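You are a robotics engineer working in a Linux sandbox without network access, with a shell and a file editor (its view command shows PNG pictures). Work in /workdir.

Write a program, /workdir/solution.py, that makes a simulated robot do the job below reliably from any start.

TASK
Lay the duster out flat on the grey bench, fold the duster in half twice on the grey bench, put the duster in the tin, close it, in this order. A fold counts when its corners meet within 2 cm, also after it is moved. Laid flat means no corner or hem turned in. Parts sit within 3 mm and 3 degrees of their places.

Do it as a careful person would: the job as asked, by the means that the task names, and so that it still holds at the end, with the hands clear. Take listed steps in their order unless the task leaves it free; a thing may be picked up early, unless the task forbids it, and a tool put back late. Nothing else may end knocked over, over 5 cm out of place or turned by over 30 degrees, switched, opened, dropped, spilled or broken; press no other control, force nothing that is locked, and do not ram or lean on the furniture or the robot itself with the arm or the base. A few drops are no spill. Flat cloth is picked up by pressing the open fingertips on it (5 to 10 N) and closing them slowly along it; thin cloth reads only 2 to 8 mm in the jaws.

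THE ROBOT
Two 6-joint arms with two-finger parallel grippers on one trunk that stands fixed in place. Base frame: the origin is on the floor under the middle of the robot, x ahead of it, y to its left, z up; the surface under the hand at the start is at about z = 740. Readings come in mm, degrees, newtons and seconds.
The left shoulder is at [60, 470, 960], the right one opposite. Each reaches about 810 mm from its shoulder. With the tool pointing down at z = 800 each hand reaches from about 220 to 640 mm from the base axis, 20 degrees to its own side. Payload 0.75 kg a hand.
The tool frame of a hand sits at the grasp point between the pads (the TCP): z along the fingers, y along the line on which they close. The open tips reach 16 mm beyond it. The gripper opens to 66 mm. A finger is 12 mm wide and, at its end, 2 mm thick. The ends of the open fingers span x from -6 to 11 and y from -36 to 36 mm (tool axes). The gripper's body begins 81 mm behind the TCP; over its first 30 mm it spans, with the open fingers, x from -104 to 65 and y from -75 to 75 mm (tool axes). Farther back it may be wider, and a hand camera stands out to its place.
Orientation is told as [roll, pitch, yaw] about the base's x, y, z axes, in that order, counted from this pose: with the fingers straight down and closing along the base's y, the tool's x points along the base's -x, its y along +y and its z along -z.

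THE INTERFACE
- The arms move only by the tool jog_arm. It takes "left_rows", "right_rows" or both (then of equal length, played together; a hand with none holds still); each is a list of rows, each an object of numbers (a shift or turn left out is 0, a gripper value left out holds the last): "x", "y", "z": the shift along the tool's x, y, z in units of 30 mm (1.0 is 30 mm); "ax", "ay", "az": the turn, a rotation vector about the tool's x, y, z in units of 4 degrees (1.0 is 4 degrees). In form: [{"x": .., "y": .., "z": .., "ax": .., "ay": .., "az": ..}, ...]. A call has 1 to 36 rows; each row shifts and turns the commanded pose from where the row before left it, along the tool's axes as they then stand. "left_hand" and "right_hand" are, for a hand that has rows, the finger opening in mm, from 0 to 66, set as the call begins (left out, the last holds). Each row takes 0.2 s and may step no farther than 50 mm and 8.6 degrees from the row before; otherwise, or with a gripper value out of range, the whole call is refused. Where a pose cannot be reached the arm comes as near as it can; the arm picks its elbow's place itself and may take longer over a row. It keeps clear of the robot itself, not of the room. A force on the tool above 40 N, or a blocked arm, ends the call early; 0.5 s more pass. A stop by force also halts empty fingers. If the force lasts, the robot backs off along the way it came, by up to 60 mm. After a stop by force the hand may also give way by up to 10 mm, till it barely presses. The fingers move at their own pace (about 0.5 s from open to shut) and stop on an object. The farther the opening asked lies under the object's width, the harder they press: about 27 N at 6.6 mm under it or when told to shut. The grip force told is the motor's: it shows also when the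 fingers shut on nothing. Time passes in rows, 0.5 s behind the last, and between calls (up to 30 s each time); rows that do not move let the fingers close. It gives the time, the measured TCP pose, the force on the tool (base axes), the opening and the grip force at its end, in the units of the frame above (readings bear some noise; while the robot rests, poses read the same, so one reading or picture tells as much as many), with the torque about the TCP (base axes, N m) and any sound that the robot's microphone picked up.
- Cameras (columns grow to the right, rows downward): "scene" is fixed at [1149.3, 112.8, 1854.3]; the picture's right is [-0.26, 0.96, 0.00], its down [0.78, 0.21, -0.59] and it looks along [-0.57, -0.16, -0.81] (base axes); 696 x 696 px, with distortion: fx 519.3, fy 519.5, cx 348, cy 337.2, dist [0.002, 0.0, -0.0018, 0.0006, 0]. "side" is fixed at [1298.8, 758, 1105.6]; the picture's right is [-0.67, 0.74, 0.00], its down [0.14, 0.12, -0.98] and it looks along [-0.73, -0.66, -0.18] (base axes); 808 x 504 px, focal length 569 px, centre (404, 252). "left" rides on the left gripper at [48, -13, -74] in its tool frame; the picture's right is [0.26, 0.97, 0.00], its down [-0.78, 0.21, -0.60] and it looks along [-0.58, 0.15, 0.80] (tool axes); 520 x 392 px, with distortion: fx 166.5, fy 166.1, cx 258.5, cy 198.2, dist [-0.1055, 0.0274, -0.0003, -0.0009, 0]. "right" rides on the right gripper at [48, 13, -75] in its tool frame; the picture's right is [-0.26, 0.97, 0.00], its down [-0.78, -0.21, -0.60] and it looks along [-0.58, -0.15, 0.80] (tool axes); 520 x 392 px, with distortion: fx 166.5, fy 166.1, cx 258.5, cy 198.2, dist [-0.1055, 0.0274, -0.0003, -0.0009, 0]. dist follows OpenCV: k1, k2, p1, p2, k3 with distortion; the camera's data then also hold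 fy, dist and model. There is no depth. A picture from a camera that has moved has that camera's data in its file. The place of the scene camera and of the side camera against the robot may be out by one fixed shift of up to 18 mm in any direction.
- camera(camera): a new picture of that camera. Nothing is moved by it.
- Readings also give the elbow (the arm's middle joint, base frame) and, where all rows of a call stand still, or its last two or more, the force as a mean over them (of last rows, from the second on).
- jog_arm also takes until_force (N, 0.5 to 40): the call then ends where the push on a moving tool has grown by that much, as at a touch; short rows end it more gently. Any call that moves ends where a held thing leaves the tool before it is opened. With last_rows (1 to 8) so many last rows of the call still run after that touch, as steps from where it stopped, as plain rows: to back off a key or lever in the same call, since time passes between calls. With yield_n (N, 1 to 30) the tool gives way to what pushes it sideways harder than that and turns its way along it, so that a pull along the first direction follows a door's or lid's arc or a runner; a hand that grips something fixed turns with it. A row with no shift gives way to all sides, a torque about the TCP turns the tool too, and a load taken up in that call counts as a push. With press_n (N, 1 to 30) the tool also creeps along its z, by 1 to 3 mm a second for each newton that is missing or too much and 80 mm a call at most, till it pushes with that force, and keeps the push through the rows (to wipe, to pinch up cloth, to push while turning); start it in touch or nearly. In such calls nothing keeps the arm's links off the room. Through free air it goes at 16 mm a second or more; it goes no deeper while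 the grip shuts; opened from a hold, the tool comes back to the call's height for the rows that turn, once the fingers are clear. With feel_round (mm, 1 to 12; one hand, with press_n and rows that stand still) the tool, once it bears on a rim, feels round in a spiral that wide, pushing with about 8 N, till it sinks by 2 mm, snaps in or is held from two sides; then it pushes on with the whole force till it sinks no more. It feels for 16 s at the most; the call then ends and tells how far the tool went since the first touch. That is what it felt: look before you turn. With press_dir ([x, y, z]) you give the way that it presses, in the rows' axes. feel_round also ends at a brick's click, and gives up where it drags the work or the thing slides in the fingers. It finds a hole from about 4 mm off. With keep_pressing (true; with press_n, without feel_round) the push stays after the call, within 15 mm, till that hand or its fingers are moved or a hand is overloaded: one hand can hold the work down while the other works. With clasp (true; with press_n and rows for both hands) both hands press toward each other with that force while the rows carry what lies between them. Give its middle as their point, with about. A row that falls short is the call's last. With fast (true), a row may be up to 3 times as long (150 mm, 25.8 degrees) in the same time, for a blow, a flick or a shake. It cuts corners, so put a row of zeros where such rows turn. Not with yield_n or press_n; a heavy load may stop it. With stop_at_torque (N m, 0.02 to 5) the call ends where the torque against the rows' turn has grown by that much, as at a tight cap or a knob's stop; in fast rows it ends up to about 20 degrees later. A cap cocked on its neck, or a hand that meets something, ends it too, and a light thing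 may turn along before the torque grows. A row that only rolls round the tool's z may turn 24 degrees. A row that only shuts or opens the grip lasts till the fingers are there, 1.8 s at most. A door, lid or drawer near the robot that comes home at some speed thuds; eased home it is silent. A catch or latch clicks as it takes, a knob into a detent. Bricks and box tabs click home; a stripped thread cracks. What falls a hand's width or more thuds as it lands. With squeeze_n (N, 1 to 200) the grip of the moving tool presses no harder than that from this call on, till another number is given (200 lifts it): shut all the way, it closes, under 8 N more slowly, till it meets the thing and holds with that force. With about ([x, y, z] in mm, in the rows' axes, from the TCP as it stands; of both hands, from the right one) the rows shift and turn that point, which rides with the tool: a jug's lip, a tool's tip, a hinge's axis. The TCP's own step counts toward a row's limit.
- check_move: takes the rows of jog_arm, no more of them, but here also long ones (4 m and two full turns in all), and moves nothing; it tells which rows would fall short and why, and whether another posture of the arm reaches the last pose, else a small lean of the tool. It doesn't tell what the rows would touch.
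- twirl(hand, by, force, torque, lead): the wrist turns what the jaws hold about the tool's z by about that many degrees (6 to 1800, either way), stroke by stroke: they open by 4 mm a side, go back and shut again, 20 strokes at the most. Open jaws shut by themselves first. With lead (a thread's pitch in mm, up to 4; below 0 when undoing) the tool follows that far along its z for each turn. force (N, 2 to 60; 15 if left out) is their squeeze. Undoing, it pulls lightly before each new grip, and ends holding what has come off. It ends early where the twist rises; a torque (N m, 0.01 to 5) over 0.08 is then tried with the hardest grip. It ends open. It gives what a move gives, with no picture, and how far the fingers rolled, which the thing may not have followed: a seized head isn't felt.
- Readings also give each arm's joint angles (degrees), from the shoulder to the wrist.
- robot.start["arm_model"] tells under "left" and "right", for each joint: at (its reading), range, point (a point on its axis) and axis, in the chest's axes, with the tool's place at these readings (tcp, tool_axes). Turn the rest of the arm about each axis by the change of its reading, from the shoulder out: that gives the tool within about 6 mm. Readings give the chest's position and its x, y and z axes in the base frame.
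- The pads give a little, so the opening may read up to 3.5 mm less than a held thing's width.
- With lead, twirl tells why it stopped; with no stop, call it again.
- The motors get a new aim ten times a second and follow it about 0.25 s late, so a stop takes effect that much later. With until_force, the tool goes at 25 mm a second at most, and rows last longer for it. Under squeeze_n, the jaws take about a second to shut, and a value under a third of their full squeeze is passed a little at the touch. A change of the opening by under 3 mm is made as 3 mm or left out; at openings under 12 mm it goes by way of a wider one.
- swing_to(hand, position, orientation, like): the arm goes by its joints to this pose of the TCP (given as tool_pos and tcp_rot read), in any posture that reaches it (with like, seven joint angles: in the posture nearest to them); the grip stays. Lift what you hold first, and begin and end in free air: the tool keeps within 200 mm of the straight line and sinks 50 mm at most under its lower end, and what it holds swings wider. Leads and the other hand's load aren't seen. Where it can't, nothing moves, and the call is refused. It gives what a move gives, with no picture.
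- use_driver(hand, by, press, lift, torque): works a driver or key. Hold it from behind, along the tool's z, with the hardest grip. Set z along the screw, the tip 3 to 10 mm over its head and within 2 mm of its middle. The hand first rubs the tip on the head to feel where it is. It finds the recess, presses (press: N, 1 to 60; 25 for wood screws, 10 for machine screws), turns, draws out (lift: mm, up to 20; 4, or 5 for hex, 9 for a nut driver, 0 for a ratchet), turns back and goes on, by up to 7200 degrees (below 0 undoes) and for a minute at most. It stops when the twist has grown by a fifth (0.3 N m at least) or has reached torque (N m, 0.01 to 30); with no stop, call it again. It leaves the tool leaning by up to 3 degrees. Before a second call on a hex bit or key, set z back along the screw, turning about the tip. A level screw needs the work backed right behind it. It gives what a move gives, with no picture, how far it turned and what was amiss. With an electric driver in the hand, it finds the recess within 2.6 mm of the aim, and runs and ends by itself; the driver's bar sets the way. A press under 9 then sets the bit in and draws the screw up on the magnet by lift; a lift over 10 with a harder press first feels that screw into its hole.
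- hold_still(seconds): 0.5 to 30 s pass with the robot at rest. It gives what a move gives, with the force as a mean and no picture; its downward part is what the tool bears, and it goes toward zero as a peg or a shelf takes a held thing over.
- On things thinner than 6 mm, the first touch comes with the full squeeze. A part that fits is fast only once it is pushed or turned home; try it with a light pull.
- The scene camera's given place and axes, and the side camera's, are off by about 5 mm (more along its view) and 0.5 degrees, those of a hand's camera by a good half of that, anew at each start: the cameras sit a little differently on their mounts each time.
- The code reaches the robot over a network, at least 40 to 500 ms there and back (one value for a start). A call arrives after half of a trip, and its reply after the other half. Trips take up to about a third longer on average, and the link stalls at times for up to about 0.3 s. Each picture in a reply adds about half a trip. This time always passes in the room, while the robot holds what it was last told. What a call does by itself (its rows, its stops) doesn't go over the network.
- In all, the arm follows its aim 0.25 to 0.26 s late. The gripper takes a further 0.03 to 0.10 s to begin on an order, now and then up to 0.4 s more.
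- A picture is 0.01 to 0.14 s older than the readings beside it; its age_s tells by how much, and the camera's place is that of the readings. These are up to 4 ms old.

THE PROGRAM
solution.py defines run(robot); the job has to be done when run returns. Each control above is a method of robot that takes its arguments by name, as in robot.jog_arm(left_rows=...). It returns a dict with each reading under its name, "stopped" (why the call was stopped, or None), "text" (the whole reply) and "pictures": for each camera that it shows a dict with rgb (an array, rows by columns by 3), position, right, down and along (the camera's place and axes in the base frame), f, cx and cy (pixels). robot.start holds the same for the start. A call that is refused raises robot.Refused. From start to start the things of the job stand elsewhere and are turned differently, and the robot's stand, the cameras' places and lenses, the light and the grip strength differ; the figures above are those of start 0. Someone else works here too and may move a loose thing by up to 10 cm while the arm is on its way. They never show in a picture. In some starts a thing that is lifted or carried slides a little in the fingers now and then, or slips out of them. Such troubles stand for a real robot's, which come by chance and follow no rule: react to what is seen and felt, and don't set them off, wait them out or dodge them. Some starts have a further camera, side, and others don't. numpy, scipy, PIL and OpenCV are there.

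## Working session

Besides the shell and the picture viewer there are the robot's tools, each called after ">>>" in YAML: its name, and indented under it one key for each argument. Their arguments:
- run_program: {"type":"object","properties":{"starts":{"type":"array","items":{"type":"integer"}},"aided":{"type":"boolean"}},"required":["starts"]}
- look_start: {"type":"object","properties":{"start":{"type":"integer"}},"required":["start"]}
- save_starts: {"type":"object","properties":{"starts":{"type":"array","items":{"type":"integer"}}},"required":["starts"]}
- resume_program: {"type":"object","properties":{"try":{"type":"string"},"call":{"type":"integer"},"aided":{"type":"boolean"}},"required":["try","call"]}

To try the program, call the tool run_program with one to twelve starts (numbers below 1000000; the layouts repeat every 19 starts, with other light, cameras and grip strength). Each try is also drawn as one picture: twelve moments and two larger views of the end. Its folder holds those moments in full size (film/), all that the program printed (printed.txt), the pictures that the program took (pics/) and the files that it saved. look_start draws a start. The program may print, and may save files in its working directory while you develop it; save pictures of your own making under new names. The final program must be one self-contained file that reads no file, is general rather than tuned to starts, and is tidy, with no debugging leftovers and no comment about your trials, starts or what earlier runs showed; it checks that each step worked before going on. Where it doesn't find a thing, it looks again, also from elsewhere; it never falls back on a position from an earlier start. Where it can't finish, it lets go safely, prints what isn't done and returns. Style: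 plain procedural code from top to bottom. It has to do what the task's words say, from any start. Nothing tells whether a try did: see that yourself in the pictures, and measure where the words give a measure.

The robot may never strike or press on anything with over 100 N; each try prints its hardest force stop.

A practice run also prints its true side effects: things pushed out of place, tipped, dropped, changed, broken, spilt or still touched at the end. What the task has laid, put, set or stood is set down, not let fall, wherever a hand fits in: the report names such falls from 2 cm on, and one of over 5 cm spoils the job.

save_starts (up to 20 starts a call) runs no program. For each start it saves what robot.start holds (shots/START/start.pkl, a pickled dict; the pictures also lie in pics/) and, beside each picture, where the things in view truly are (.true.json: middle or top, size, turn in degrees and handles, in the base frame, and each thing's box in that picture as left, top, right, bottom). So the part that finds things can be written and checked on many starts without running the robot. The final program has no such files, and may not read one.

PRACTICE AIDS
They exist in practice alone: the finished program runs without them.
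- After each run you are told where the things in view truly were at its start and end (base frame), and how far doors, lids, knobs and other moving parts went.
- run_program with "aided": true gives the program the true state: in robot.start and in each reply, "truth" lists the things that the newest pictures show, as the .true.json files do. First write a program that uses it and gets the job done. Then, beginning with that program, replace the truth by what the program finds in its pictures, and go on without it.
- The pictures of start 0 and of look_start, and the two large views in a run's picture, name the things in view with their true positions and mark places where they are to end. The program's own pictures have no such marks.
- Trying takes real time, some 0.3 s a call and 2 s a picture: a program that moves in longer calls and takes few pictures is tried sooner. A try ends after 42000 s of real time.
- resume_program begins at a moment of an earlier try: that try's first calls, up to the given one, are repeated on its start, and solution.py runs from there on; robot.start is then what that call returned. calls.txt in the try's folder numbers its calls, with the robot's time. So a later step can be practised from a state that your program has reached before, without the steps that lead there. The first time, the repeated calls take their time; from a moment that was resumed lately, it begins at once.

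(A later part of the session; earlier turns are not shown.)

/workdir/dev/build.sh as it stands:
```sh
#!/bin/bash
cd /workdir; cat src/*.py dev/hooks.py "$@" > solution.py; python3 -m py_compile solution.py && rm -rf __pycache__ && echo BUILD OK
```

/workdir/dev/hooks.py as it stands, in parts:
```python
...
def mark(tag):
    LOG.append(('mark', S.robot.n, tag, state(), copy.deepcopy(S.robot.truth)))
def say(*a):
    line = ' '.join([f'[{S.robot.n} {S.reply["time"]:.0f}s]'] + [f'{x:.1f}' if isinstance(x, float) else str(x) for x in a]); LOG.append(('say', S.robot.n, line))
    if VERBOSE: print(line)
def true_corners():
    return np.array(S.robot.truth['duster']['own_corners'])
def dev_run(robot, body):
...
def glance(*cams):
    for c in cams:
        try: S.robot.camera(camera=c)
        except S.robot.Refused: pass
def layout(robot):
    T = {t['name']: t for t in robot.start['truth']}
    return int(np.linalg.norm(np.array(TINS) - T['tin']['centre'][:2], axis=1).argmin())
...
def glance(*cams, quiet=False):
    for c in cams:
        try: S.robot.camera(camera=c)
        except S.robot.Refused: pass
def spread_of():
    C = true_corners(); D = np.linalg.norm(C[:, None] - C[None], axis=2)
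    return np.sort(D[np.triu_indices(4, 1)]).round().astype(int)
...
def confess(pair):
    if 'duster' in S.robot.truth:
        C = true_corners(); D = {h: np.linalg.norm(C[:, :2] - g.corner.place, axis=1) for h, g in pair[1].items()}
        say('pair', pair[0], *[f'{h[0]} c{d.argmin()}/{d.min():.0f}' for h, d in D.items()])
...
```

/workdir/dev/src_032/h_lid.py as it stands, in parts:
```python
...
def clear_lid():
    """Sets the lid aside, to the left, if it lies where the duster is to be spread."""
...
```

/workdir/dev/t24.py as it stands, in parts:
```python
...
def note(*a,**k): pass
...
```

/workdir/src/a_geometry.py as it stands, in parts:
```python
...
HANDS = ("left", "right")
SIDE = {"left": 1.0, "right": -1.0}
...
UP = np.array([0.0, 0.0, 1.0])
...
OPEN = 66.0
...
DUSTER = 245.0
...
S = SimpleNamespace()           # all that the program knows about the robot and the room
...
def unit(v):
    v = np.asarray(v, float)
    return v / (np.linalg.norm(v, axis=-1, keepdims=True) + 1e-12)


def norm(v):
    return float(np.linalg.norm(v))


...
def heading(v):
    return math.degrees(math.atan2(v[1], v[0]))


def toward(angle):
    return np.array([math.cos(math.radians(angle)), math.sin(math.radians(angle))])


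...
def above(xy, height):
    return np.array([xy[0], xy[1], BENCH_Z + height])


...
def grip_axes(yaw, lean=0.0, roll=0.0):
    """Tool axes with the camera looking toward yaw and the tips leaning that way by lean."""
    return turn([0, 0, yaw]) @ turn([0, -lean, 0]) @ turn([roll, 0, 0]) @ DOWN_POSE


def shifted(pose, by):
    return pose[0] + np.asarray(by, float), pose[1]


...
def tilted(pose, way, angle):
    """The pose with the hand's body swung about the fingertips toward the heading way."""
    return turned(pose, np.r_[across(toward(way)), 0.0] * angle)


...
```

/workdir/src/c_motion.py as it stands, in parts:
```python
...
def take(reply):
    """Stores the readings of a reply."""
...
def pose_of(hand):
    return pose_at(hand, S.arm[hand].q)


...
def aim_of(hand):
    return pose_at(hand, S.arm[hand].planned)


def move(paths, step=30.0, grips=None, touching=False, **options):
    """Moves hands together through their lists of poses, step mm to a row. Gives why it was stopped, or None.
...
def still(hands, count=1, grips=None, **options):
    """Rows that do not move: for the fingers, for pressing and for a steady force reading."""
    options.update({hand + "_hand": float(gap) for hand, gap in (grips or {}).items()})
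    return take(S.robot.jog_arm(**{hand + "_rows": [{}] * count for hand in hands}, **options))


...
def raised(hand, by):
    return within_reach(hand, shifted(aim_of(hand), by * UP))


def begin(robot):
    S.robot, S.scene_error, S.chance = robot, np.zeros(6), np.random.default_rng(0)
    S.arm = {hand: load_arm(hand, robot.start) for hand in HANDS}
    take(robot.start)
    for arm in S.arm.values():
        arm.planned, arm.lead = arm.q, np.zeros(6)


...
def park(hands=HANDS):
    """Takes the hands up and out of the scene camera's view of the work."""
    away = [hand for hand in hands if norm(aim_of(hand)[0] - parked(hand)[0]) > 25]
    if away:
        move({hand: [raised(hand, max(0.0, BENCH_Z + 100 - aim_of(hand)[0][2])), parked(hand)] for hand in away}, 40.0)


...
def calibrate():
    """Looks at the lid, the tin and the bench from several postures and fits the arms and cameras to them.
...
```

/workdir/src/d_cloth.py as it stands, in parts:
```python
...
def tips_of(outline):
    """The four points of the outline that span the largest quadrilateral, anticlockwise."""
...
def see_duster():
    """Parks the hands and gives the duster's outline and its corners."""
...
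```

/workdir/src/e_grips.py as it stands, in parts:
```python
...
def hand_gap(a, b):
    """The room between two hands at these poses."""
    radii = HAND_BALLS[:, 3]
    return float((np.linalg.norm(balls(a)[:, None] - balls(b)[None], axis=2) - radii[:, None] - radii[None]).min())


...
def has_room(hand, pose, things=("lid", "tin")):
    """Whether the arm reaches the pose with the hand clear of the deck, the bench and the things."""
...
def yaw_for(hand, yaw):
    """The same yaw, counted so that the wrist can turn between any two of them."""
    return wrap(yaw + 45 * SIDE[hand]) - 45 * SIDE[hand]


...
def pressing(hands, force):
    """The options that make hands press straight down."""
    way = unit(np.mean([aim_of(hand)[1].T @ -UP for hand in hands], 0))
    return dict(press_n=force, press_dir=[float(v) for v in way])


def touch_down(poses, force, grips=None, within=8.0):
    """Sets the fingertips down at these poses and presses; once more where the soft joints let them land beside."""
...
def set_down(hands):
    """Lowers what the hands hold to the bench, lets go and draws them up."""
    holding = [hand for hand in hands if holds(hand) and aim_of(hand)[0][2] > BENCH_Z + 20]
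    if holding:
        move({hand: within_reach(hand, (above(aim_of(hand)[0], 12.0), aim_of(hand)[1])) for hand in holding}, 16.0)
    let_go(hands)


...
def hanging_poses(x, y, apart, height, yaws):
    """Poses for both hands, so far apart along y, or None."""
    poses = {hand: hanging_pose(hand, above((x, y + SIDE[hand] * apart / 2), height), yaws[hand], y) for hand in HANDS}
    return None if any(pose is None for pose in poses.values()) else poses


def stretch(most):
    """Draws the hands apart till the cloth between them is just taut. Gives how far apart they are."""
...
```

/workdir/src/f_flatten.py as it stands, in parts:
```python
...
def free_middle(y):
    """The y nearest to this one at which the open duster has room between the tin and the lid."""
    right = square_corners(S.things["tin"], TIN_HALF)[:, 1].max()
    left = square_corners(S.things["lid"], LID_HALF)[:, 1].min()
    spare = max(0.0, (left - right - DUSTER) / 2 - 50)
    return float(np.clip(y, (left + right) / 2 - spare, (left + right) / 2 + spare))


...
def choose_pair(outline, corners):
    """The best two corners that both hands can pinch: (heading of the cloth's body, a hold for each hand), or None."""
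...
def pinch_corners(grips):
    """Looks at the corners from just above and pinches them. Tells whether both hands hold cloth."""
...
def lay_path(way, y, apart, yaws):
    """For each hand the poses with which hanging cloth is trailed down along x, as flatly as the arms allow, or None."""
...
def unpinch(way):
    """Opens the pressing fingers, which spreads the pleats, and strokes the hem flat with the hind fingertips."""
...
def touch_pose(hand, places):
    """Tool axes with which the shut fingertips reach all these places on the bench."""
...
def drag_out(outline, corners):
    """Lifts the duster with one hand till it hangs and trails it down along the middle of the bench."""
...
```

```bash
cd /workdir; python3 dev/lays.py 035 032; python3 dev/sees.py 8 035_start0 035_start1 035_start3
```

```text
_start0  34 >30 62 >30 73[13] <12 91[1] s 92* s 94[1] s 95* >30 97* >30 95[01] >30 89[0] >30 86[3] <12 85[1] s 83[1] s 88[1] >30 83[12] s 89* s 91[2] s 91[12]
_start1  33 >20 45 <02 45 >20 50 >20 52 <01 69 >23 93[1] >23 88[02] >23 82[2] <01 81[3] >23 88[03] s 84* s 90[23]
start12  43 >30 99* s 100* | 51 | 35 >20 46 <12 46 >21 51 >21 42 <12 44 <12 46 >20 46
start13  39 >23 62 <01 69 >20 41 >20 50 <03 83* >21 80[01] <32 79[2] >10 92* <32 92* s 90[0] s 90[0] >10 78[023]
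start14  32 <02 56 >21 100* s 100* | 53 | 32 >20 56 <32 100[3] | 52 | 35 <02 50 >23 51 >10 81[1]
start15  38 >30 90[03] >30 82[03] <23 87[023] >01 82[023] <12 84[023] <23 81[0123] <23 92[0123] s 87[0123] s 92[0123] >01 77[0123] s 89[0123] s 90[0123] s 90[0123] s 90[0123]
start16  43 >30 98[3] <12 97[03] >30 82[123] s 74[123] <12 81[123] >30 86[01] <12 81[3] <12 77[23] >30 69 >20 67 >21 68 >21 76[123] <03 99[13]
start17  35 >23 78[1] <30 99[3] >12 95* s 100* | 51 | 36 >12 100* | 52 | 35 >12 44 >12 100[3] >12 100* >12 98*
start18  33 <02 55 >30 92[1] >30 95[2] s 89[2] s 100* | 52 | 37 >30 48 <12 50 >30 50 >30 50 >30 57
_start3  43 >20 50 <01 80[02] >23 77[012] <01 82[012] s 74[0123] <12 69 >30 87[13] >30 85[13] s 80[3] s 79[3] <12 91* s 97[1] s 98[1] s 100* >30 89* s 91* s 93[2]
_start5  31 >20 43 >20 48 <03 49 >20 33 <02 29 >20 55 <01 90[013] <01 97[03] >23 94[3]
_start9  36 >30 95* s 100* | 51 | 28 | 28 <03 39 >31 53 >30 53 <23 98* s 97* s 96* >01 94[2] s 93[2] s 91[2] >01 100[3] >01 99[2]
_start0  34 >23 62 <01 62 >23 91[3] s 86[3] s 90[3] s 87[3] <01 94* s 92* s 97* s 93* s 97* D 34 >13 35 >12 51 <30 71[013] >12 88[0] D 28
_start1  33 <32 33 <02 33 >21 60 <12 54 D 39 <02 46 >30 64 <12 77* >30 83[01] D 37 >31 51
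start10  38 >23 97* <01 83[0] s 89[02] s 96[02] <01 77[012] >23 100* | 55 | 28
start11  38 >23 76[3] <01 73[013] >23 61 <30 76[123] D 29 <32 29 <32 29 >13 30 <20 30 D 18 D 29 >02 28 >01 31 >31 41
_start2  43 >30 74[0] <12 85[1] >30 84* s 96* s 100* s 100* | 54 | 28 | 28
_start3  43 >23 86* s 71* <01 93* s 89* s 94* s 91* s 96* >23 93* s 88* s 88* s 87* s 89* <01 85[0] D 54 <01 54 >12 42 >13 43 >13 28 D 37 >31 47
_start4  35 >23 71[13] <01 83[13] <01 91[01] >23 99[0] | 52 | 41 <02 49 >20 44 >10 45 >20 33 D 23 >20 59 <01 53
_start5  31 <32 31 <03 31 <32 31 <03 31 D 24 >21 44 >21 50 <02 46 >21 84[2] D 20 >12 20 >31 26 >30 38 <10 49 D 31 <03 54
_start6  33 >23 91[03] <01 96[02] <01 90[0] >23 95[3] s 93[3] s 95[3] s 94[3] s 95[3] D 31 >22 34 <01 78[0] >23 100[0] s 100[0] | 51 | 28 | 28 | 28
_start7  42 >30 97* s 100* | 51 | 51 >21 56 >30 75[3] <12 86[3] <12 78[123] D 25 >20 46 <03 94[3] s 99[3] s 99[3] >21 97[3] s 98[3]
_start8  41 >23 85[2] s 79* <01 81* >23 90* s 91* s 100* | 50 | 50 >10 88* s 85* s 99* s 100* s 100* | 49 | 31
_start9  36 >30 28 <11 28 D 32 >30 58 <02 61 >30 88[1] <23 89[1] D 28 >31 41 <10 41 <02 38 <02 40 D 22 <32 33 <02 32
```

View /workdir/pics/m.png

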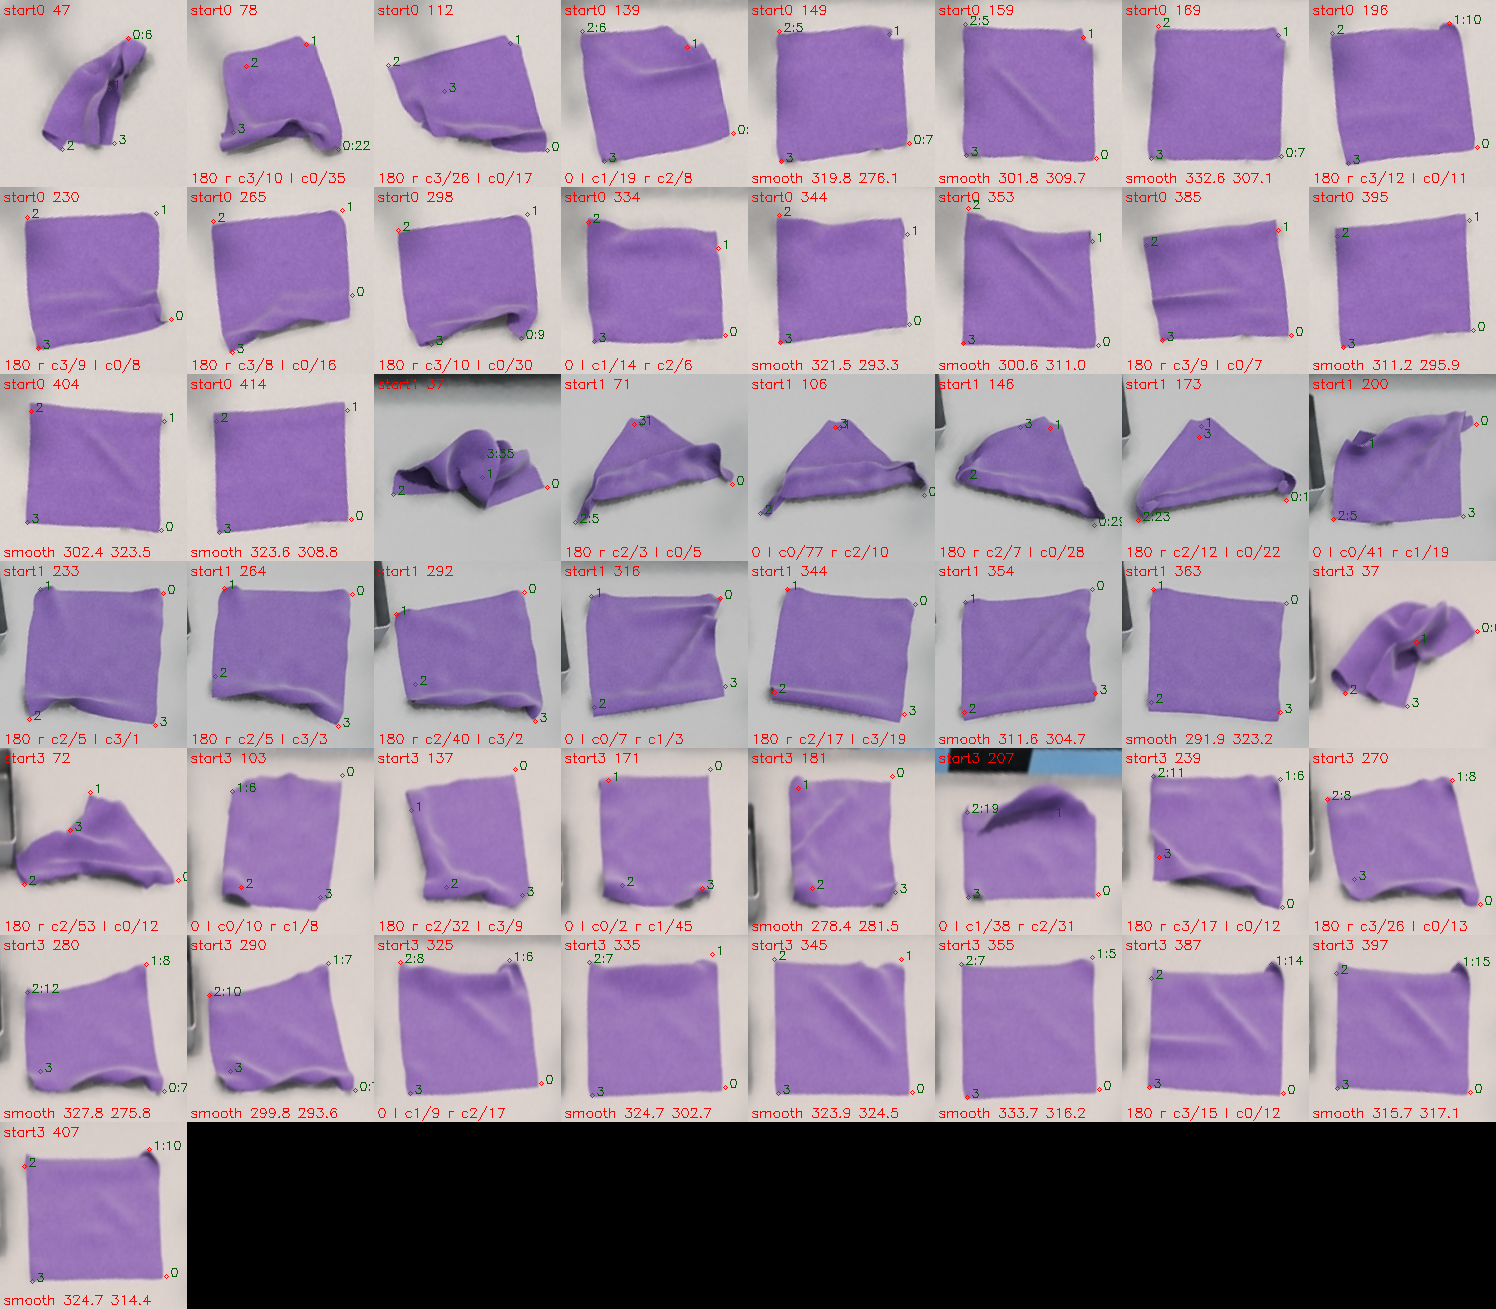

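```bash
cd /workdir; python3 dev/sees.py 9 035_start13 035_start15 035_start16 035_start5; grep -n "def lay_path" -A48 dev/src_032/f_flatten.py | head -80; python3 - <<'E'
import json
print([t for t in json.load(open('/workdir/shots/0/pics/000_scene.true.json' ))['things'] if t['name']=='duster'] if 0 else open([p for p in __import__('glob').glob('/workdir/shots/0/**/*scene*.true.json',recursive=True)][0]).read()[:1800])
E
```

```text
73:def lay_path(start, way, y, apart, yaws, points):
74-    """For each hand the poses at the points (advance along x, height), or None."""
75-    path = [hanging_poses(start + way * advance, y, apart, height, yaws) for advance, height in points]
76-    return None if None in path else {hand: [poses[hand] for poses in path] for hand in HANDS}
77-
78-
79-def spread(body, grips):
80-    """With a corner in each hand: lifts the duster, draws its hem taut and lays it down, trailing behind the hands."""
81-    way, y, yaws = -toward(body)[0], free_middle(0.0), {hand: grips[hand].yaw for hand in HANDS}
82-    apart = norm((pose_of("left")[0] - pose_of("right")[0])[:2])
83-    near = max(bench_limits()[0][0] + 15, 235.0)
84-    start = near + (0.0 if way > 0 else 335.0)
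85-    hang = hanging_poses(np.clip(start, 300.0, 440.0), y, apart, 250.0, yaws)
86-    if hang is None:
87-        note("no hang", yaws, apart)
88-        return False
89-    move({hand: [raised(hand, 90.0), hang[hand]] for hand in HANDS}, 24.0)
90-    apart = stretch(300.0)
91-    for short in (0.0, 20.0, 40.0, 60.0, 80.0):
92-        first = short if way < 0 else 0.0
93-        last = 235.0 - (short if way > 0 else 0.0)
94-        path = lay_path(start, way, y, apart, yaws, ((first, 250.0), (first + 10, 200.0), (last - 30, 50.0), (last, 30.0), (last - 18, 4.0)))
95-        if path is not None:
96-            break
97-    if path is None or not all(map(holds, HANDS)):
98-        note("no path", yaws, apart)
99-        return False
100-    move({hand: path[hand][:-1] for hand in HANDS}, 16.0)
101-    move({hand: path[hand][-1] for hand in HANDS}, 8.0, touching=True)
102-    move({hand: [turned(aim_of(hand), [0.0, way * 7.0, 0.0])] * 4 for hand in HANDS}, touching=True, **pressing(HANDS, 5.0))
103-    still(HANDS, 3, {hand: SPAN for hand in HANDS}, **pressing(HANDS, 5.0))
104-    move({hand: within_reach(hand, shifted(aim_of(hand), [way * 75.0, SIDE[hand] * 8.0, 0.0])) for hand in HANDS}, 10.0,
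105-         touching=True, **pressing(HANDS, 5.0))
106-    move({hand: raised(hand, 60.0) for hand in HANDS}, 15.0)
107-    return True
108-
109-
110-def touch_pose(hand, places):
111-    """Tool axes with which the shut fingertips reach all these places on the bench."""
112-    out = heading(np.mean(places, 0) - S.arm[hand].points[1][:2])
113-    for lean in (0.0, 12.0, -12.0, 24.0, -24.0, 34.0):
114-        for yaw in (out, out + 40 * SIDE[hand], out - 40 * SIDE[hand]):
115-            axes = grip_axes(yaw, lean)
116-            if all(has_room(hand, (above(place, rise), axes)) for place in places for rise in (0.0, 60.0)):
117-                return axes
118-    return None
119-
120-
121-def pull_apart(tips, goals):
{"time_s": 0.0, "things": [{"name": "duster", "centre": [447.0, -36.0, 756.0], "corners": [[350.0, 13.0, 746.0], [529.0, -138.0, 741.0], [541.0, -14.0, 741.0], [374.0, 51.0, 759.0]], "top_z": 788.0, "own_corners": [[350.0, 13.0, 746.0], [440.0, -22.0, 741.0], [552.0, -108.0, 741.0], [541.0, -14.0, 741.0]], "lies_open": 0.34, "box": [316, 345, 405, 407]}, {"name": "grey bench", "top": [530.0, -40.0, 740.0], "size": [1180.0, 680.0], "yaw": -90.0}, {"name": "box", "top": [499.0, -421.0, 744.0], "size": [164.0, 164.0], "yaw": 51.0}, {"name": "tin", "centre": [499.0, -421.0, 762.0], "size": [170.0, 170.0, 45.0], "yaw": 51.0, "tilt": 0, "foot_top_z": [740.0, 785.0], "box": [169, 312, 260, 395]}, {"name": "blue lid", "centre": [447.0, 228.0, 757.0], "size": [174.0, 174.0, 34.0], "yaw": -44.0, "tilt": 0, "foot_top_z": [740.0, 774.0], "box": [421, 357, 518, 439]}]}
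```

View /workdir/pics/m.png

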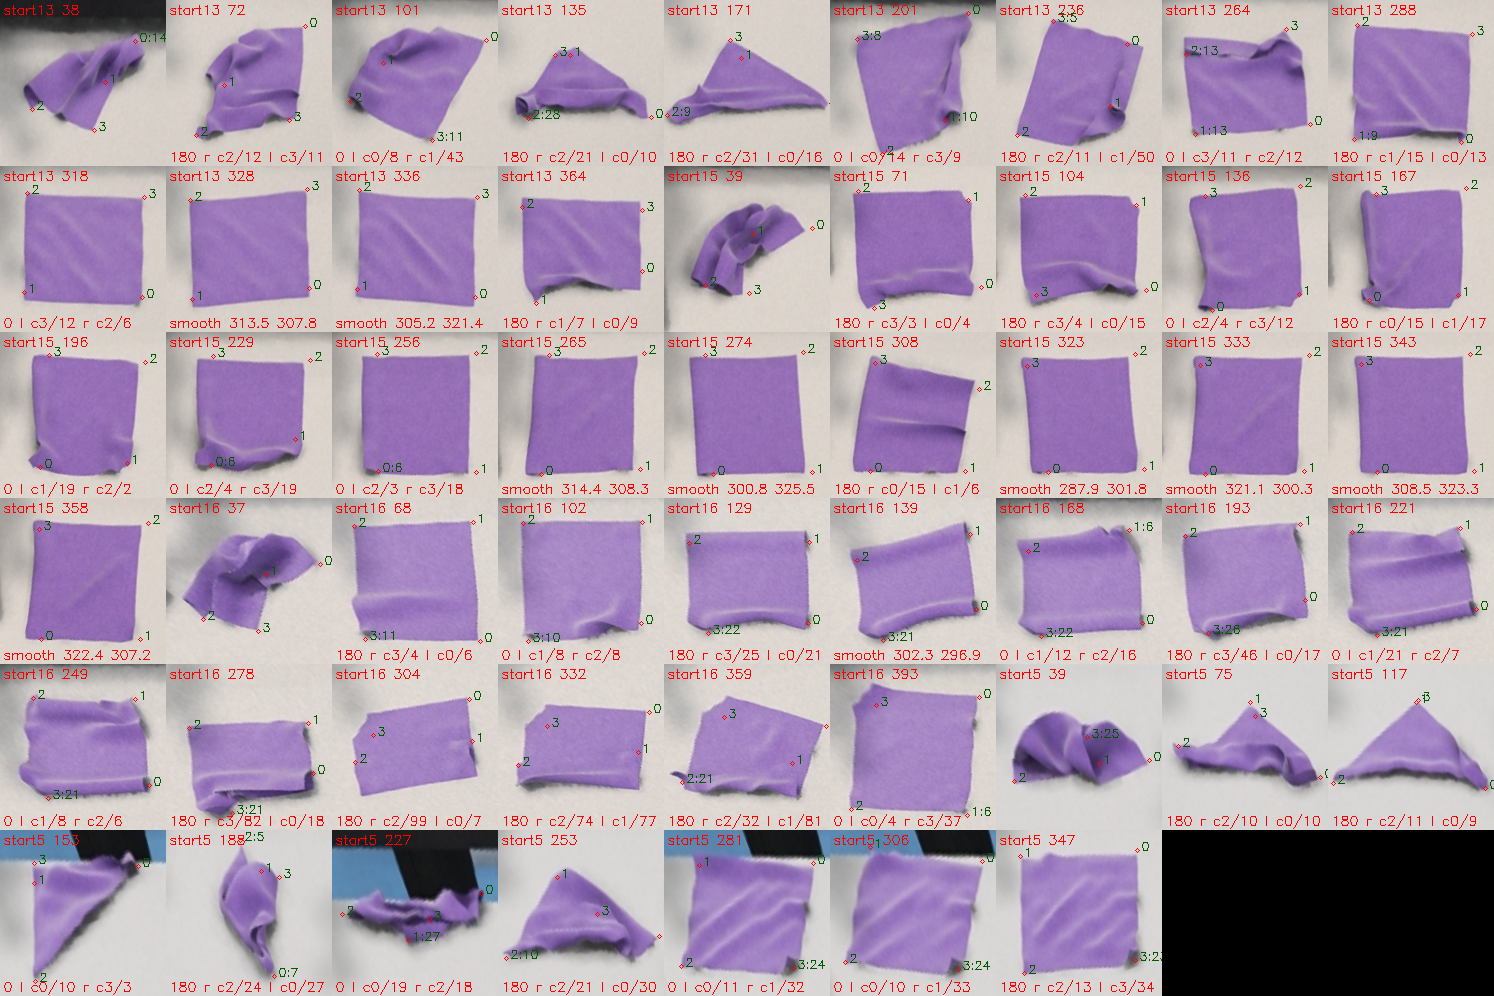

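```bash
cd /workdir; cat dev/lib.py; cat dev/close.py dev/strip.py; cat > dev/e10.py <<'E'
VERBOSE = False
LIMIT = 300
def hang_info(tag):
    glance('side', 'scene'); mark('hang'); C = true_corners()
    say(tag, 'z', np.sort(C[:, 2] - 740).round().astype(int), spread_of(), [S.arm[h].gap for h in HANDS])
def shake(vector, pattern):
    rows = {h: [dict(zip('xyz', map(float, aim_of(h)[1].T @ (np.array(vector, float) * s) / 30))) for s in pattern] for h in HANDS}
    r = take(S.robot.jog_arm(left_rows=rows['left'], right_rows=rows['right'], fast=True))
    if r['stopped']:
        say('stopped', r['stopped'])
        for h in HANDS: S.arm[h].planned = S.arm[h].q
def spread(body, grips, flip=False, shaking=False):
    way, y, yaws = -toward(body)[0] * (-1 if flip else 1), free_middle(0.0), {hand: grips[hand].yaw for hand in HANDS}
    apart = norm((pose_of("left")[0] - pose_of("right")[0])[:2])
    hang = hanging_poses(385.0, y, apart, 262.0, yaws)
    if hang is None:
        note("no hang", yaws, apart)
        return False
    move({hand: [raised(hand, 90.0), hang[hand]] for hand in HANDS}, 24.0)
    apart = stretch(330.0)
    hang_info('hang'); glance('left')
    if shaking:
        shake([140, 0, 0], [0.5, -1, 1, -1, 1, -1, 1, -1, 0.5, 0, 0, 0]); hang_info('quick')
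        shake([75, 0, 0], [1, -1, -1, 1, 1, -1, -1, 1, 1, -1, -1, 1, 0, 0, 0]); hang_info('slow'); glance('left')
    path = lay_path(way, y, apart, yaws)
    if path is None:
        note("no path", yaws, apart)
        return False
    move({hand: path[hand][:-1] for hand in HANDS}, 16.0)
    if flip:
        still(HANDS, 3, {h: 40.0 for h in HANDS})
        move({hand: raised(hand, 60.0) for hand in HANDS}, 15.0, {h: OPEN for h in HANDS}); glance('left', 'right')
        return True
    move({hand: path[hand][-1] for hand in HANDS}, 8.0, touching=True)
    unpinch(way)
    return True
def sweep_plan(first, last, pin):
    way, best = heading(last - first), (np.inf, None)
    for hand, other in (HANDS, HANDS[::-1]):
        axes = touch_pose(other, [pin])
        if axes is None: continue
        pinned = above(pin, 0.0), axes
        for tilt in (40.0, 30.0, 20.0, 10.0):
            for spin in (0.0, 180.0, 45.0, -45.0, 135.0, -135.0, 90.0, -90.0):
                ax = tilted((None, grip_axes(yaw_for(hand, way + spin))), way + 180, tilt)[1]
                poses = [(above(p, 0.0), ax) for p in (first, last)]
                cost = (40 - tilt) + 10 * abs(math.sin(math.radians(spin))) + 30 * (SIDE[hand] * (first[1] - pin[1]) < 0)
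                if cost < best[0] and all(has_room(hand, shifted(p, r * UP)) for p in poses for r in (0.0, 60.0)) and min(hand_gap(shifted(poses[0], r * UP), pinned) for r in (-30, 0, 30)) > 12:
                    best = cost, (hand, other, poses, pinned, tilt, spin)
    return best[1]
def sweep(first, last, pin):
    plan = sweep_plan(first, last, pin)
    if plan is None:
        say('no sweep'); return
    hand, other, poses, pinned, tilt, spin = plan
    move({hand: shifted(poses[0], 70 * UP), other: shifted(pinned, 70 * UP)}, 40.0, {h: 0.0 for h in HANDS})
    glance(hand)
    touch_down({other: pinned, hand: poses[0]}, 2.0, within=12.0)
    still([other], 3, keep_pressing=True, **pressing([other], 8.0))
    move({hand: shifted(aim_of(hand), poses[1][0] - poses[0][0])}, 8.0, touching=True, **pressing([hand], 1.5))
    glance(hand); say('swept', hand, tilt, spin, spread_of())
    move({h: raised(h, 70.0) for h in HANDS}, 20.0)
def body(robot):
    begin(robot); calibrate(); mark('cal'); park(); clear_lid(); n = layout(robot); count = 0
    while True:
        outline, corners = see_duster()
        area = cv2.contourArea(outline.astype(np.float32)) / DUSTER**2
        pair = choose_pair(outline, corners[:7])
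        try:
            if pair is None: drag_out(outline, corners); continue
            confess(pair); flip = area > 0.62
            if not (pinch_corners(pair[1]) and spread(*pair, flip=flip, shaking=n % 2 == 0)): set_down(HANDS); continue
            if flip:
                say('flipped'); outline, corners = see_duster()
                if cv2.contourArea(outline.astype(np.float32)) / DUSTER**2 > 0.62:
                    tips = tips_of(outline)
                    for k in range(4):
                        out = unit(tips[k] - tips[k - 2])
                        sweep(tips[k] - 70 * out, tips[k] + 35 * out, tips[k - 2] + 60 * out)
        except OutOfReach as reason:
            note(reason); set_down(HANDS)
def run(robot): dev_run(robot, body)
E
dev/build.sh dev/e10.py
```

```text
import glob, pickle, json, sys, time
from PIL import Image
for f in sorted(glob.glob('/workdir/src/*.py')): exec(compile(open(f).read(), f, 'exec'))
np.set_printoptions(precision=1, suppress=True, linewidth=200)
def load_start(st):
    s = pickle.load(open(f'/workdir/shots/{st}/start.pkl', 'rb'))
    S.arm = {h: load_arm(h, s) for h in HANDS}; S.scene_error = np.zeros(6)
    T = {t['name']: t for t in json.load(open(f'/workdir/shots/{st}/pics/000_scene.true.json'))['things']}
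    return s, {'bench': np.r_[T['grey bench']['top'][:2], 0.], 'lid': np.r_[T['blue lid']['centre'][:2], T['blue lid']['yaw']], 'tin': np.r_[T['tin']['centre'][:2], T['tin']['yaw']]}
def diff(a, b): return None if a is None else np.r_[a[:2]-b[:2], wrap(a[2]-b[2], 90)]
def u8(im): return (np.clip(im*190, 0, 255)).astype(np.uint8)
def sheet(L, cols, name='m'):
    h = max(i.shape[0] for i in L); w = max(i.shape[1] for i in L); out = np.zeros((h*math.ceil(len(L)/cols), w*cols, 3), np.uint8)
    for k, i in enumerate(L): out[k//cols*h:k//cols*h+i.shape[0], k%cols*w:k%cols*w+i.shape[1]] = i
    Image.fromarray(out).save(f'/workdir/pics/{name}.png')
def load_run(d):
    d = f'/workdir/runs/{d}'; log = pickle.load(open(d + '/log.pkl', 'rb'))
    files = sorted(f for f in glob.glob(d + '/pics/*.png') if not f.split('/')[-1].startswith('000_'))
    k = len(files) - sum(len(e[4]['pictures']) for e in log if e[0] == 'call')
    for e in log:
        if e[0] == 'call':
            for c, p in e[4]['pictures'].items():
                p['file'] = files[k] if k < len(files) else None; k += 1
    return log
def pic(e):
    c, p = next(iter(e[4]['pictures'].items())); return c, dict(p, rgb=np.array(Image.open(p['file']).convert('RGB')))
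def view_of(e): return make_view(*pic(e))
def use(m): vars(S).update(m[3])
def label(im, t, y=14):
    im = np.ascontiguousarray(im); cv2.putText(im, t, (3, y), 0, 0.45, (255, 0, 0), 1); return im
def P(x,h):
    ax=Rotation.from_euler("xyz",x[4][h+"_tcp_rot"],degrees=True).as_matrix()@DOWN_POSE
    return pose_at(h,inverse(S.arm[h],np.array(x[4][h+'_tool_pos']),ax))
def trace(run,a,b,hands=HANDS):
    log=load_run(run); use([e for e in log if e[0]=='mark'][0])
    for e in log:
        if e[0]=='call' and a<=e[1]<=b:
            if e[2]=='camera':
                d=[t for t in e[4].get('truth') or [] if t['name']=='duster']
                print(e[1],'cam',e[3]['camera'],np.array(d[0]['own_corners']).astype(int).tolist() if d else '')
            else:
                print(e[1],f"{e[4]['time']:.0f}s",*[f"{h[0]} {P(e,h)[0]-[0,0,740]} yaw{heading(-P(e,h)[1][:,0]):.0f} z{P(e,h)[1][:2,2]*57} F{e[4][h+'_wrist_force'][2]:.0f} g{e[4][h+'_finger_gap']}" for h in hands], e[4]['stopped'] or '', [l for l in e[4]['text'].split('\n') if ':' not in l or 'row' in l] or '')
# usage: close.py cols run:first:last[:cam] -> enlarged middle of the hand pictures
exec(open('/workdir/dev/lib.py').read())
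cols=int(sys.argv[1]); L=[]; W=1500//cols
for spec in sys.argv[2:]:
    run,a,b=spec.split(':')[:3]; only=spec.split(':')[3:] or HANDS; log=load_run(run); use([e for e in log if e[0]=='mark'][0])
    for e in log:
        if e[0]=='call' and e[2]=='camera' and int(a)<=e[1]<=int(b) and e[3]['camera'] in only:
            c,p=pic(e); rgb=p['rgb']; v=view_of(e); tip=v.tcp+v.tool@TIP; q=project(v,above(tip,0)).astype(int); r=55
            crop=rgb[max(0,q[1]-r):q[1]+r,max(0,q[0]-r):q[0]+r]
            L.append(label(cv2.resize(crop,(W,W),interpolation=cv2.INTER_CUBIC),f'{run[4:]} {e[1]} {c}'))
sheet(L,cols)
# usage: strip.py cols run first last  -> all pictures taken, cropped round the duster
exec(open('/workdir/dev/lib.py').read())
cols=int(sys.argv[1]); L=[]; W=1400//cols
for spec in sys.argv[2:]:
    run,a,b=spec.split(':')[:3]; only=spec.split(':')[3:]; log=load_run(run); use([e for e in log if e[0]=='mark'][0])
    for e in log:
        if e[0]=='call' and e[2]=='camera' and int(a)<=e[1]<=int(b) and (not only or e[3]['camera'] in only):
            c,p=pic(e); rgb=p['rgb']; m=is_purple(cv2.blur(rgb,(3,3)).astype(np.float32)/180); m=cv2.morphologyEx(m.astype(np.uint8),cv2.MORPH_OPEN,np.ones((3,3)))
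            n,lab,stt,cen=cv2.connectedComponentsWithStats(m)
            if c in HANDS or n<2: crop=rgb[40:,30:-30]
            else:
                k=1+stt[1:,4].argmax(); x,y=stt[k,0]+stt[k,2]//2,stt[k,1]+stt[k,3]//2; r=int(max(55,stt[k,2]*0.62,stt[k,3]*0.8)); crop=rgb[max(0,y-r*3//4):y+r*3//4,max(0,x-r):x+r]
            L.append(label(cv2.resize(crop,(W,W*3//4),interpolation=cv2.INTER_CUBIC),f'{run[-7:]} {e[1]} {c}'))
sheet(L,cols)
BUILD OK
```

>>> run_program:
  starts: [0,3,4,6,7,8,10,13,15,16,17,18]
  aided: true

```text
start 0: the program ran to its end; ended at 305 s after 216 calls; force stops 0; side effects: none; picture: runs/036_start0/film.png
truly, at the start (base frame, mm): duster middle [447.0, -36.0, 756.0], its own corners [[350.0, 13.0, 746.0], [440.0, -22.0, 741.0], [552.0, -108.0, 741.0], [541.0, -14.0, 741.0]], 34% lying open; grey bench top [530.0, -40.0, 740.0], turned -90.0 degrees; box top [499.0, -421.0, 744.0], turned 51.0 degrees; tin middle [499.0, -421.0, 762.0], turned 51.0 degrees; blue lid middle [447.0, 228.0, 757.0], turned -44.0 degrees
truly, at the end (base frame, mm): duster middle [431.0, 18.0, 741.0], its own corners [[306.0, 141.0, 741.0], [525.0, 120.0, 755.0], [557.0, -102.0, 748.0], [338.0, -72.0, 741.0]], 90% lying open; grey bench top [530.0, -40.0, 740.0], turned -90.0 degrees; box top [499.0, -421.0, 744.0], turned 51.0 degrees; tin middle [499.0, -421.0, 762.0], turned 51.0 degrees; blue lid middle [447.0, 430.0, 757.0], turned 0.0 degrees
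time limit
wall 2310

start 3: the program ran to its end; ended at 301 s after 202 calls; force stops 0; side effects: lens cloth is still touched; picture: runs/036_start3/film.png
truly, at the start (base frame, mm): duster middle [409.0, 22.0, 753.0], its own corners [[375.0, 162.0, 746.0], [395.0, 51.0, 741.0], [488.0, -77.0, 741.0], [512.0, 35.0, 742.0]], 43% lying open; grey bench top [530.0, 60.0, 740.0], turned -90.0 degrees; box top [430.0, -221.0, 744.0], turned 4.0 degrees; tin middle [430.0, -221.0, 762.0], turned 4.0 degrees; blue lid middle [444.0, 279.0, 757.0], turned 154.0 degrees
truly, at the end (base frame, mm): duster middle [346.0, 43.0, 752.0], its own corners [[453.0, 166.0, 741.0], [423.0, -64.0, 758.0], [297.0, -72.0, 793.0], [289.0, 145.0, 782.0]], 64% lying open; grey bench top [530.0, 60.0, 740.0], turned -90.0 degrees; box top [430.0, -221.0, 744.0], turned 4.0 degrees; tin middle [430.0, -221.0, 762.0], turned 4.0 degrees; blue lid middle [441.0, 430.0, 757.0], turned -179.0 degrees
time limit
wall 2122

start 4: the program ran to its end; ended at 303 s after 212 calls; force stops 0; side effects: none; picture: runs/036_start4/film.png
truly, at the start (base frame, mm): duster middle [338.0, -73.0, 756.0], its own corners [[251.0, 5.0, 763.0], [324.0, -58.0, 741.0], [410.0, -187.0, 741.0], [436.0, -70.0, 741.0]], 35% lying open; grey bench top [530.0, -40.0, 740.0], turned -90.0 degrees; box top [465.0, -358.0, 744.0], turned -152.0 degrees; tin middle [465.0, -358.0, 762.0], turned -152.0 degrees; blue lid middle [468.0, 207.0, 757.0], turned 161.0 degrees
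truly, at the end (base frame, mm): duster middle [440.0, -2.0, 744.0], its own corners [[517.0, -111.0, 742.0], [341.0, -126.0, 741.0], [330.0, 120.0, 741.0], [520.0, 96.0, 750.0]], 73% lying open; grey bench top [530.0, -40.0, 740.0], turned -90.0 degrees; box top [465.0, -358.0, 744.0], turned -152.0 degrees; tin middle [465.0, -358.0, 762.0], turned -152.0 degrees; blue lid middle [463.0, 423.0, 757.0], turned -180.0 degrees
time limit
wall 2242

start 6: the program ran to its end; ended at 300 s after 187 calls; force stops 0; side effects: none; picture: runs/036_start6/film.png
truly, at the start (base frame, mm): duster middle [318.0, -52.0, 757.0], its own corners [[219.0, 23.0, 763.0], [317.0, -34.0, 741.0], [417.0, -150.0, 741.0], [406.0, -26.0, 741.0]], 33% lying open; grey bench top [530.0, -40.0, 740.0], turned -90.0 degrees; box top [470.0, -388.0, 744.0], turned -26.0 degrees; tin middle [470.0, -388.0, 762.0], turned -26.0 degrees; blue lid middle [432.0, 176.0, 757.0], turned -83.0 degrees
truly, at the end (base frame, mm): duster middle [401.0, 16.0, 741.0], its own corners [[490.0, -109.0, 741.0], [262.0, -89.0, 747.0], [307.0, 140.0, 748.0], [535.0, 119.0, 754.0]], 92% lying open; grey bench top [530.0, -40.0, 740.0], turned -90.0 degrees; box top [470.0, -388.0, 744.0], turned -26.0 degrees; tin middle [470.0, -388.0, 762.0], turned -26.0 degrees; blue lid middle [425.0, 427.0, 757.0], turned -88.0 degrees
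time limit
wall 2105

start 7: the program ran to its end; ended at 306 s after 189 calls; force stops 0; side effects: none; picture: runs/036_start7/film.png
truly, at the start (base frame, mm): duster middle [361.0, -36.0, 752.0], its own corners [[300.0, 99.0, 741.0], [356.0, -4.0, 741.0], [433.0, -153.0, 741.0], [464.0, -67.0, 741.0]], 42% lying open; grey bench top [480.0, 10.0, 740.0], turned -90.0 degrees; box top [400.0, -286.0, 744.0], turned 97.0 degrees; tin middle [400.0, -286.0, 762.0], turned 97.0 degrees; blue lid middle [297.0, 244.0, 757.0], turned 171.0 degrees
truly, at the end (base frame, mm): duster middle [345.0, -4.0, 742.0], its own corners [[283.0, 116.0, 741.0], [410.0, 120.0, 741.0], [433.0, -122.0, 741.0], [297.0, -123.0, 742.0]], 77% lying open; grey bench top [480.0, 10.0, 740.0], turned -90.0 degrees; box top [400.0, -286.0, 744.0], turned 97.0 degrees; tin middle [400.0, -286.0, 762.0], turned 97.0 degrees; blue lid middle [394.0, 426.0, 757.0], turned -179.0 degrees
time limit
wall 2049

start 8: the program ran to its end; ended at 303 s after 204 calls; force stops 1, the hardest at 49 N; side effects: none; picture: runs/036_start8/film.png
truly, at the start (base frame, mm): duster middle [382.0, -6.0, 754.0], its own corners [[311.0, 94.0, 778.0], [377.0, 20.0, 741.0], [446.0, -96.0, 743.0], [494.0, -4.0, 741.0]], 41% lying open; grey bench top [530.0, 10.0, 740.0], turned -90.0 degrees; box top [366.0, -282.0, 744.0], turned 105.0 degrees; tin middle [366.0, -282.0, 762.0], turned 105.0 degrees; blue lid middle [415.0, 270.0, 757.0], turned 126.0 degrees
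truly, at the end (base frame, mm): duster middle [378.0, -3.0, 742.0], its own corners [[255.0, 118.0, 755.0], [478.0, 104.0, 741.0], [509.0, -121.0, 741.0], [273.0, -112.0, 741.0]], 88% lying open; grey bench top [530.0, 10.0, 740.0], turned -90.0 degrees; box top [366.0, -282.0, 744.0], turned 105.0 degrees; tin middle [366.0, -282.0, 762.0], turned 105.0 degrees; blue lid middle [418.0, 429.0, 757.0], turned -179.0 degrees
time limit
wall 2090

start 10: the program crashed; ended at 301 s after 183 calls; force stops 0; side effects: lens cloth is still touched; picture: runs/036_start10/film.png
truly, at the start (base frame, mm): duster middle [424.0, -12.0, 754.0], its own corners [[335.0, 52.0, 742.0], [423.0, 8.0, 741.0], [515.0, -77.0, 742.0], [535.0, 8.0, 743.0]], 38% lying open; grey bench top [530.0, -40.0, 740.0], turned -90.0 degrees; box top [398.0, -328.0, 744.0], turned -101.0 degrees; tin middle [398.0, -328.0, 762.0], turned -101.0 degrees; blue lid middle [511.0, 324.0, 757.0], turned 135.0 degrees
truly, at the end (base frame, mm): duster middle [434.0, -3.0, 743.0], its own corners [[296.0, 96.0, 741.0], [347.0, -37.0, 753.0], [569.0, -66.0, 741.0], [528.0, 106.0, 754.0]], 72% lying open; grey bench top [530.0, -40.0, 740.0], turned -90.0 degrees; box top [398.0, -328.0, 744.0], turned -101.0 degrees; tin middle [398.0, -328.0, 762.0], turned -101.0 degrees; blue lid middle [454.0, 430.0, 757.0], turned -180.0 degrees
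time limit
Traceback (most recent call last):
  File "solution.py", line 1827, in run
    def run(robot): dev_run(robot, body)
                    ~~~~~~~^^^^^^^^^^^^^
  File "solution.py", line 1701, in dev_run
    pickle.dump(LOG, open('log.pkl', 'wb')); print('wall', round(_time.time() - t0))
    ~~~~~~~~~~~^^^^^^^^^^^^^^^^^^^^^^^^^^^^
_pickle.PicklingError: Can't pickle <class '<run_path>.OutOfReach'>: import of module '<run_path>' failed

start 13: the program ran to its end; ended at 301 s after 206 calls; force stops 0; side effects: lens cloth is still touched; picture: runs/036_start13/film.png
truly, at the start (base frame, mm): duster middle [273.0, -1.0, 755.0], its own corners [[196.0, 92.0, 754.0], [280.0, 30.0, 741.0], [334.0, -120.0, 741.0], [377.0, 8.0, 741.0]], 39% lying open; grey bench top [480.0, 10.0, 740.0], turned -90.0 degrees; box top [281.0, -322.0, 744.0], turned -177.0 degrees; tin middle [281.0, -322.0, 762.0], turned -177.0 degrees; blue lid middle [282.0, 264.0, 757.0], turned -85.0 degrees
truly, at the end (base frame, mm): duster middle [461.0, 26.0, 745.0], its own corners [[346.0, -84.0, 741.0], [514.0, -91.0, 741.0], [530.0, 128.0, 783.0], [390.0, 157.0, 741.0]], 64% lying open; grey bench top [480.0, 10.0, 740.0], turned -90.0 degrees; box top [281.0, -322.0, 744.0], turned -177.0 degrees; tin middle [281.0, -322.0, 762.0], turned -177.0 degrees; blue lid middle [304.0, 429.0, 757.0], turned -89.0 degrees; etch cell leaflet middle [689.0, 260.0, 508.0], turned -90.0 degrees; polishing holder leaflet middle [689.0, -240.0, 508.0], turned -90.0 degrees
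time limit
wall 2244

start 15: the program ran to its end; ended at 301 s after 184 calls; force stops 0; side effects: none; picture: runs/036_start15/film.png
truly, at the start (base frame, mm): duster middle [343.0, -30.0, 754.0], its own corners [[306.0, 108.0, 741.0], [319.0, -13.0, 741.0], [423.0, -111.0, 741.0], [438.0, -21.0, 741.0]], 38% lying open; grey bench top [480.0, 10.0, 740.0], turned -90.0 degrees; box top [433.0, -280.0, 744.0], turned 96.0 degrees; tin middle [433.0, -280.0, 762.0], turned 96.0 degrees; blue lid middle [342.0, 263.0, 757.0], turned -39.0 degrees
truly, at the end (base frame, mm): duster middle [358.0, -1.0, 744.0], its own corners [[248.0, 126.0, 760.0], [457.0, 105.0, 752.0], [453.0, -126.0, 741.0], [319.0, -91.0, 741.0]], 75% lying open; grey bench top [480.0, 10.0, 740.0], turned -90.0 degrees; box top [433.0, -280.0, 744.0], turned 96.0 degrees; tin middle [433.0, -280.0, 762.0], turned 96.0 degrees; blue lid middle [338.0, 427.0, 757.0], turned 1.0 degrees
time limit
wall 2051

start 16: the program ran to its end; ended at 301 s after 207 calls; force stops 0; side effects: lens cloth is still touched; picture: runs/036_start16/film.png
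truly, at the start (base frame, mm): duster middle [359.0, -78.0, 753.0], its own corners [[325.0, 62.0, 746.0], [345.0, -49.0, 741.0], [438.0, -177.0, 741.0], [462.0, -65.0, 741.0]], 43% lying open; grey bench top [480.0, -40.0, 740.0], turned -90.0 degrees; box top [391.0, -371.0, 744.0], turned 133.0 degrees; tin middle [391.0, -371.0, 762.0], turned 133.0 degrees; blue lid middle [297.0, 186.0, 757.0], turned -141.0 degrees
truly, at the end (base frame, mm): duster middle [418.0, -4.0, 745.0], its own corners [[336.0, 117.0, 741.0], [499.0, 115.0, 752.0], [499.0, -127.0, 752.0], [347.0, -124.0, 741.0]], 80% lying open; grey bench top [480.0, -40.0, 740.0], turned -90.0 degrees; box top [391.0, -371.0, 744.0], turned 133.0 degrees; tin middle [391.0, -371.0, 762.0], turned 133.0 degrees; blue lid middle [300.0, 426.0, 757.0], turned -89.0 degrees; etch cell leaflet middle [689.0, 210.0, 508.0], turned -90.0 degrees; polishing holder leaflet middle [689.0, -290.0, 508.0], turned -90.0 degrees
time limit
wall 2138

start 17: the program ran to its end; ended at 308 s after 209 calls; force stops 0; side effects: lens cloth is still touched; picture: runs/036_start17/film.png
truly, at the start (base frame, mm): duster middle [425.0, 25.0, 755.0], its own corners [[331.0, 84.0, 743.0], [420.0, 42.0, 741.0], [519.0, -79.0, 741.0], [515.0, 62.0, 741.0]], 35% lying open; grey bench top [580.0, 60.0, 740.0], turned -90.0 degrees; box top [430.0, -285.0, 744.0], turned 156.0 degrees; tin middle [430.0, -285.0, 762.0], turned 156.0 degrees; blue lid middle [524.0, 327.0, 757.0], turned -71.0 degrees
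truly, at the end (base frame, mm): duster middle [365.0, 8.0, 746.0], its own corners [[482.0, -102.0, 741.0], [285.0, -100.0, 757.0], [290.0, 117.0, 753.0], [464.0, 141.0, 745.0]], 79% lying open; grey bench top [580.0, 60.0, 740.0], turned -90.0 degrees; box top [430.0, -285.0, 744.0], turned 156.0 degrees; tin middle [430.0, -285.0, 762.0], turned 156.0 degrees; blue lid middle [448.0, 431.0, 757.0], turned -90.0 degrees
time limit
wall 2126

start 18: the program ran to its end; ended at 303 s after 205 calls; force stops 0; side effects: lens cloth is still touched; picture: runs/036_start18/film.png
truly, at the start (base frame, mm): duster middle [407.0, -94.0, 757.0], its own corners [[308.0, -36.0, 749.0], [399.0, -70.0, 740.0], [509.0, -174.0, 741.0], [492.0, -56.0, 741.0]], 33% lying open; grey bench top [480.0, -90.0, 740.0], turned -90.0 degrees; box top [519.0, -394.0, 744.0], turned 66.0 degrees; tin middle [519.0, -394.0, 762.0], turned 66.0 degrees; blue lid middle [382.0, 136.0, 757.0], turned 98.0 degrees
truly, at the end (base frame, mm): duster middle [431.0, -26.0, 749.0], its own corners [[387.0, -146.0, 741.0], [332.0, 67.0, 744.0], [500.0, 109.0, 755.0], [462.0, -86.0, 741.0]], 68% lying open; grey bench top [480.0, -90.0, 740.0], turned -90.0 degrees; box top [519.0, -394.0, 744.0], turned 66.0 degrees; tin middle [519.0, -394.0, 762.0], turned 66.0 degrees; blue lid middle [382.0, 408.0, 757.0], turned 90.0 degrees; etch cell leaflet middle [689.0, 160.0, 508.0], turned -90.0 degrees; polishing holder leaflet middle [689.0, -340.0, 508.0], turned -90.0 degrees
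time limit
wall 2422
```

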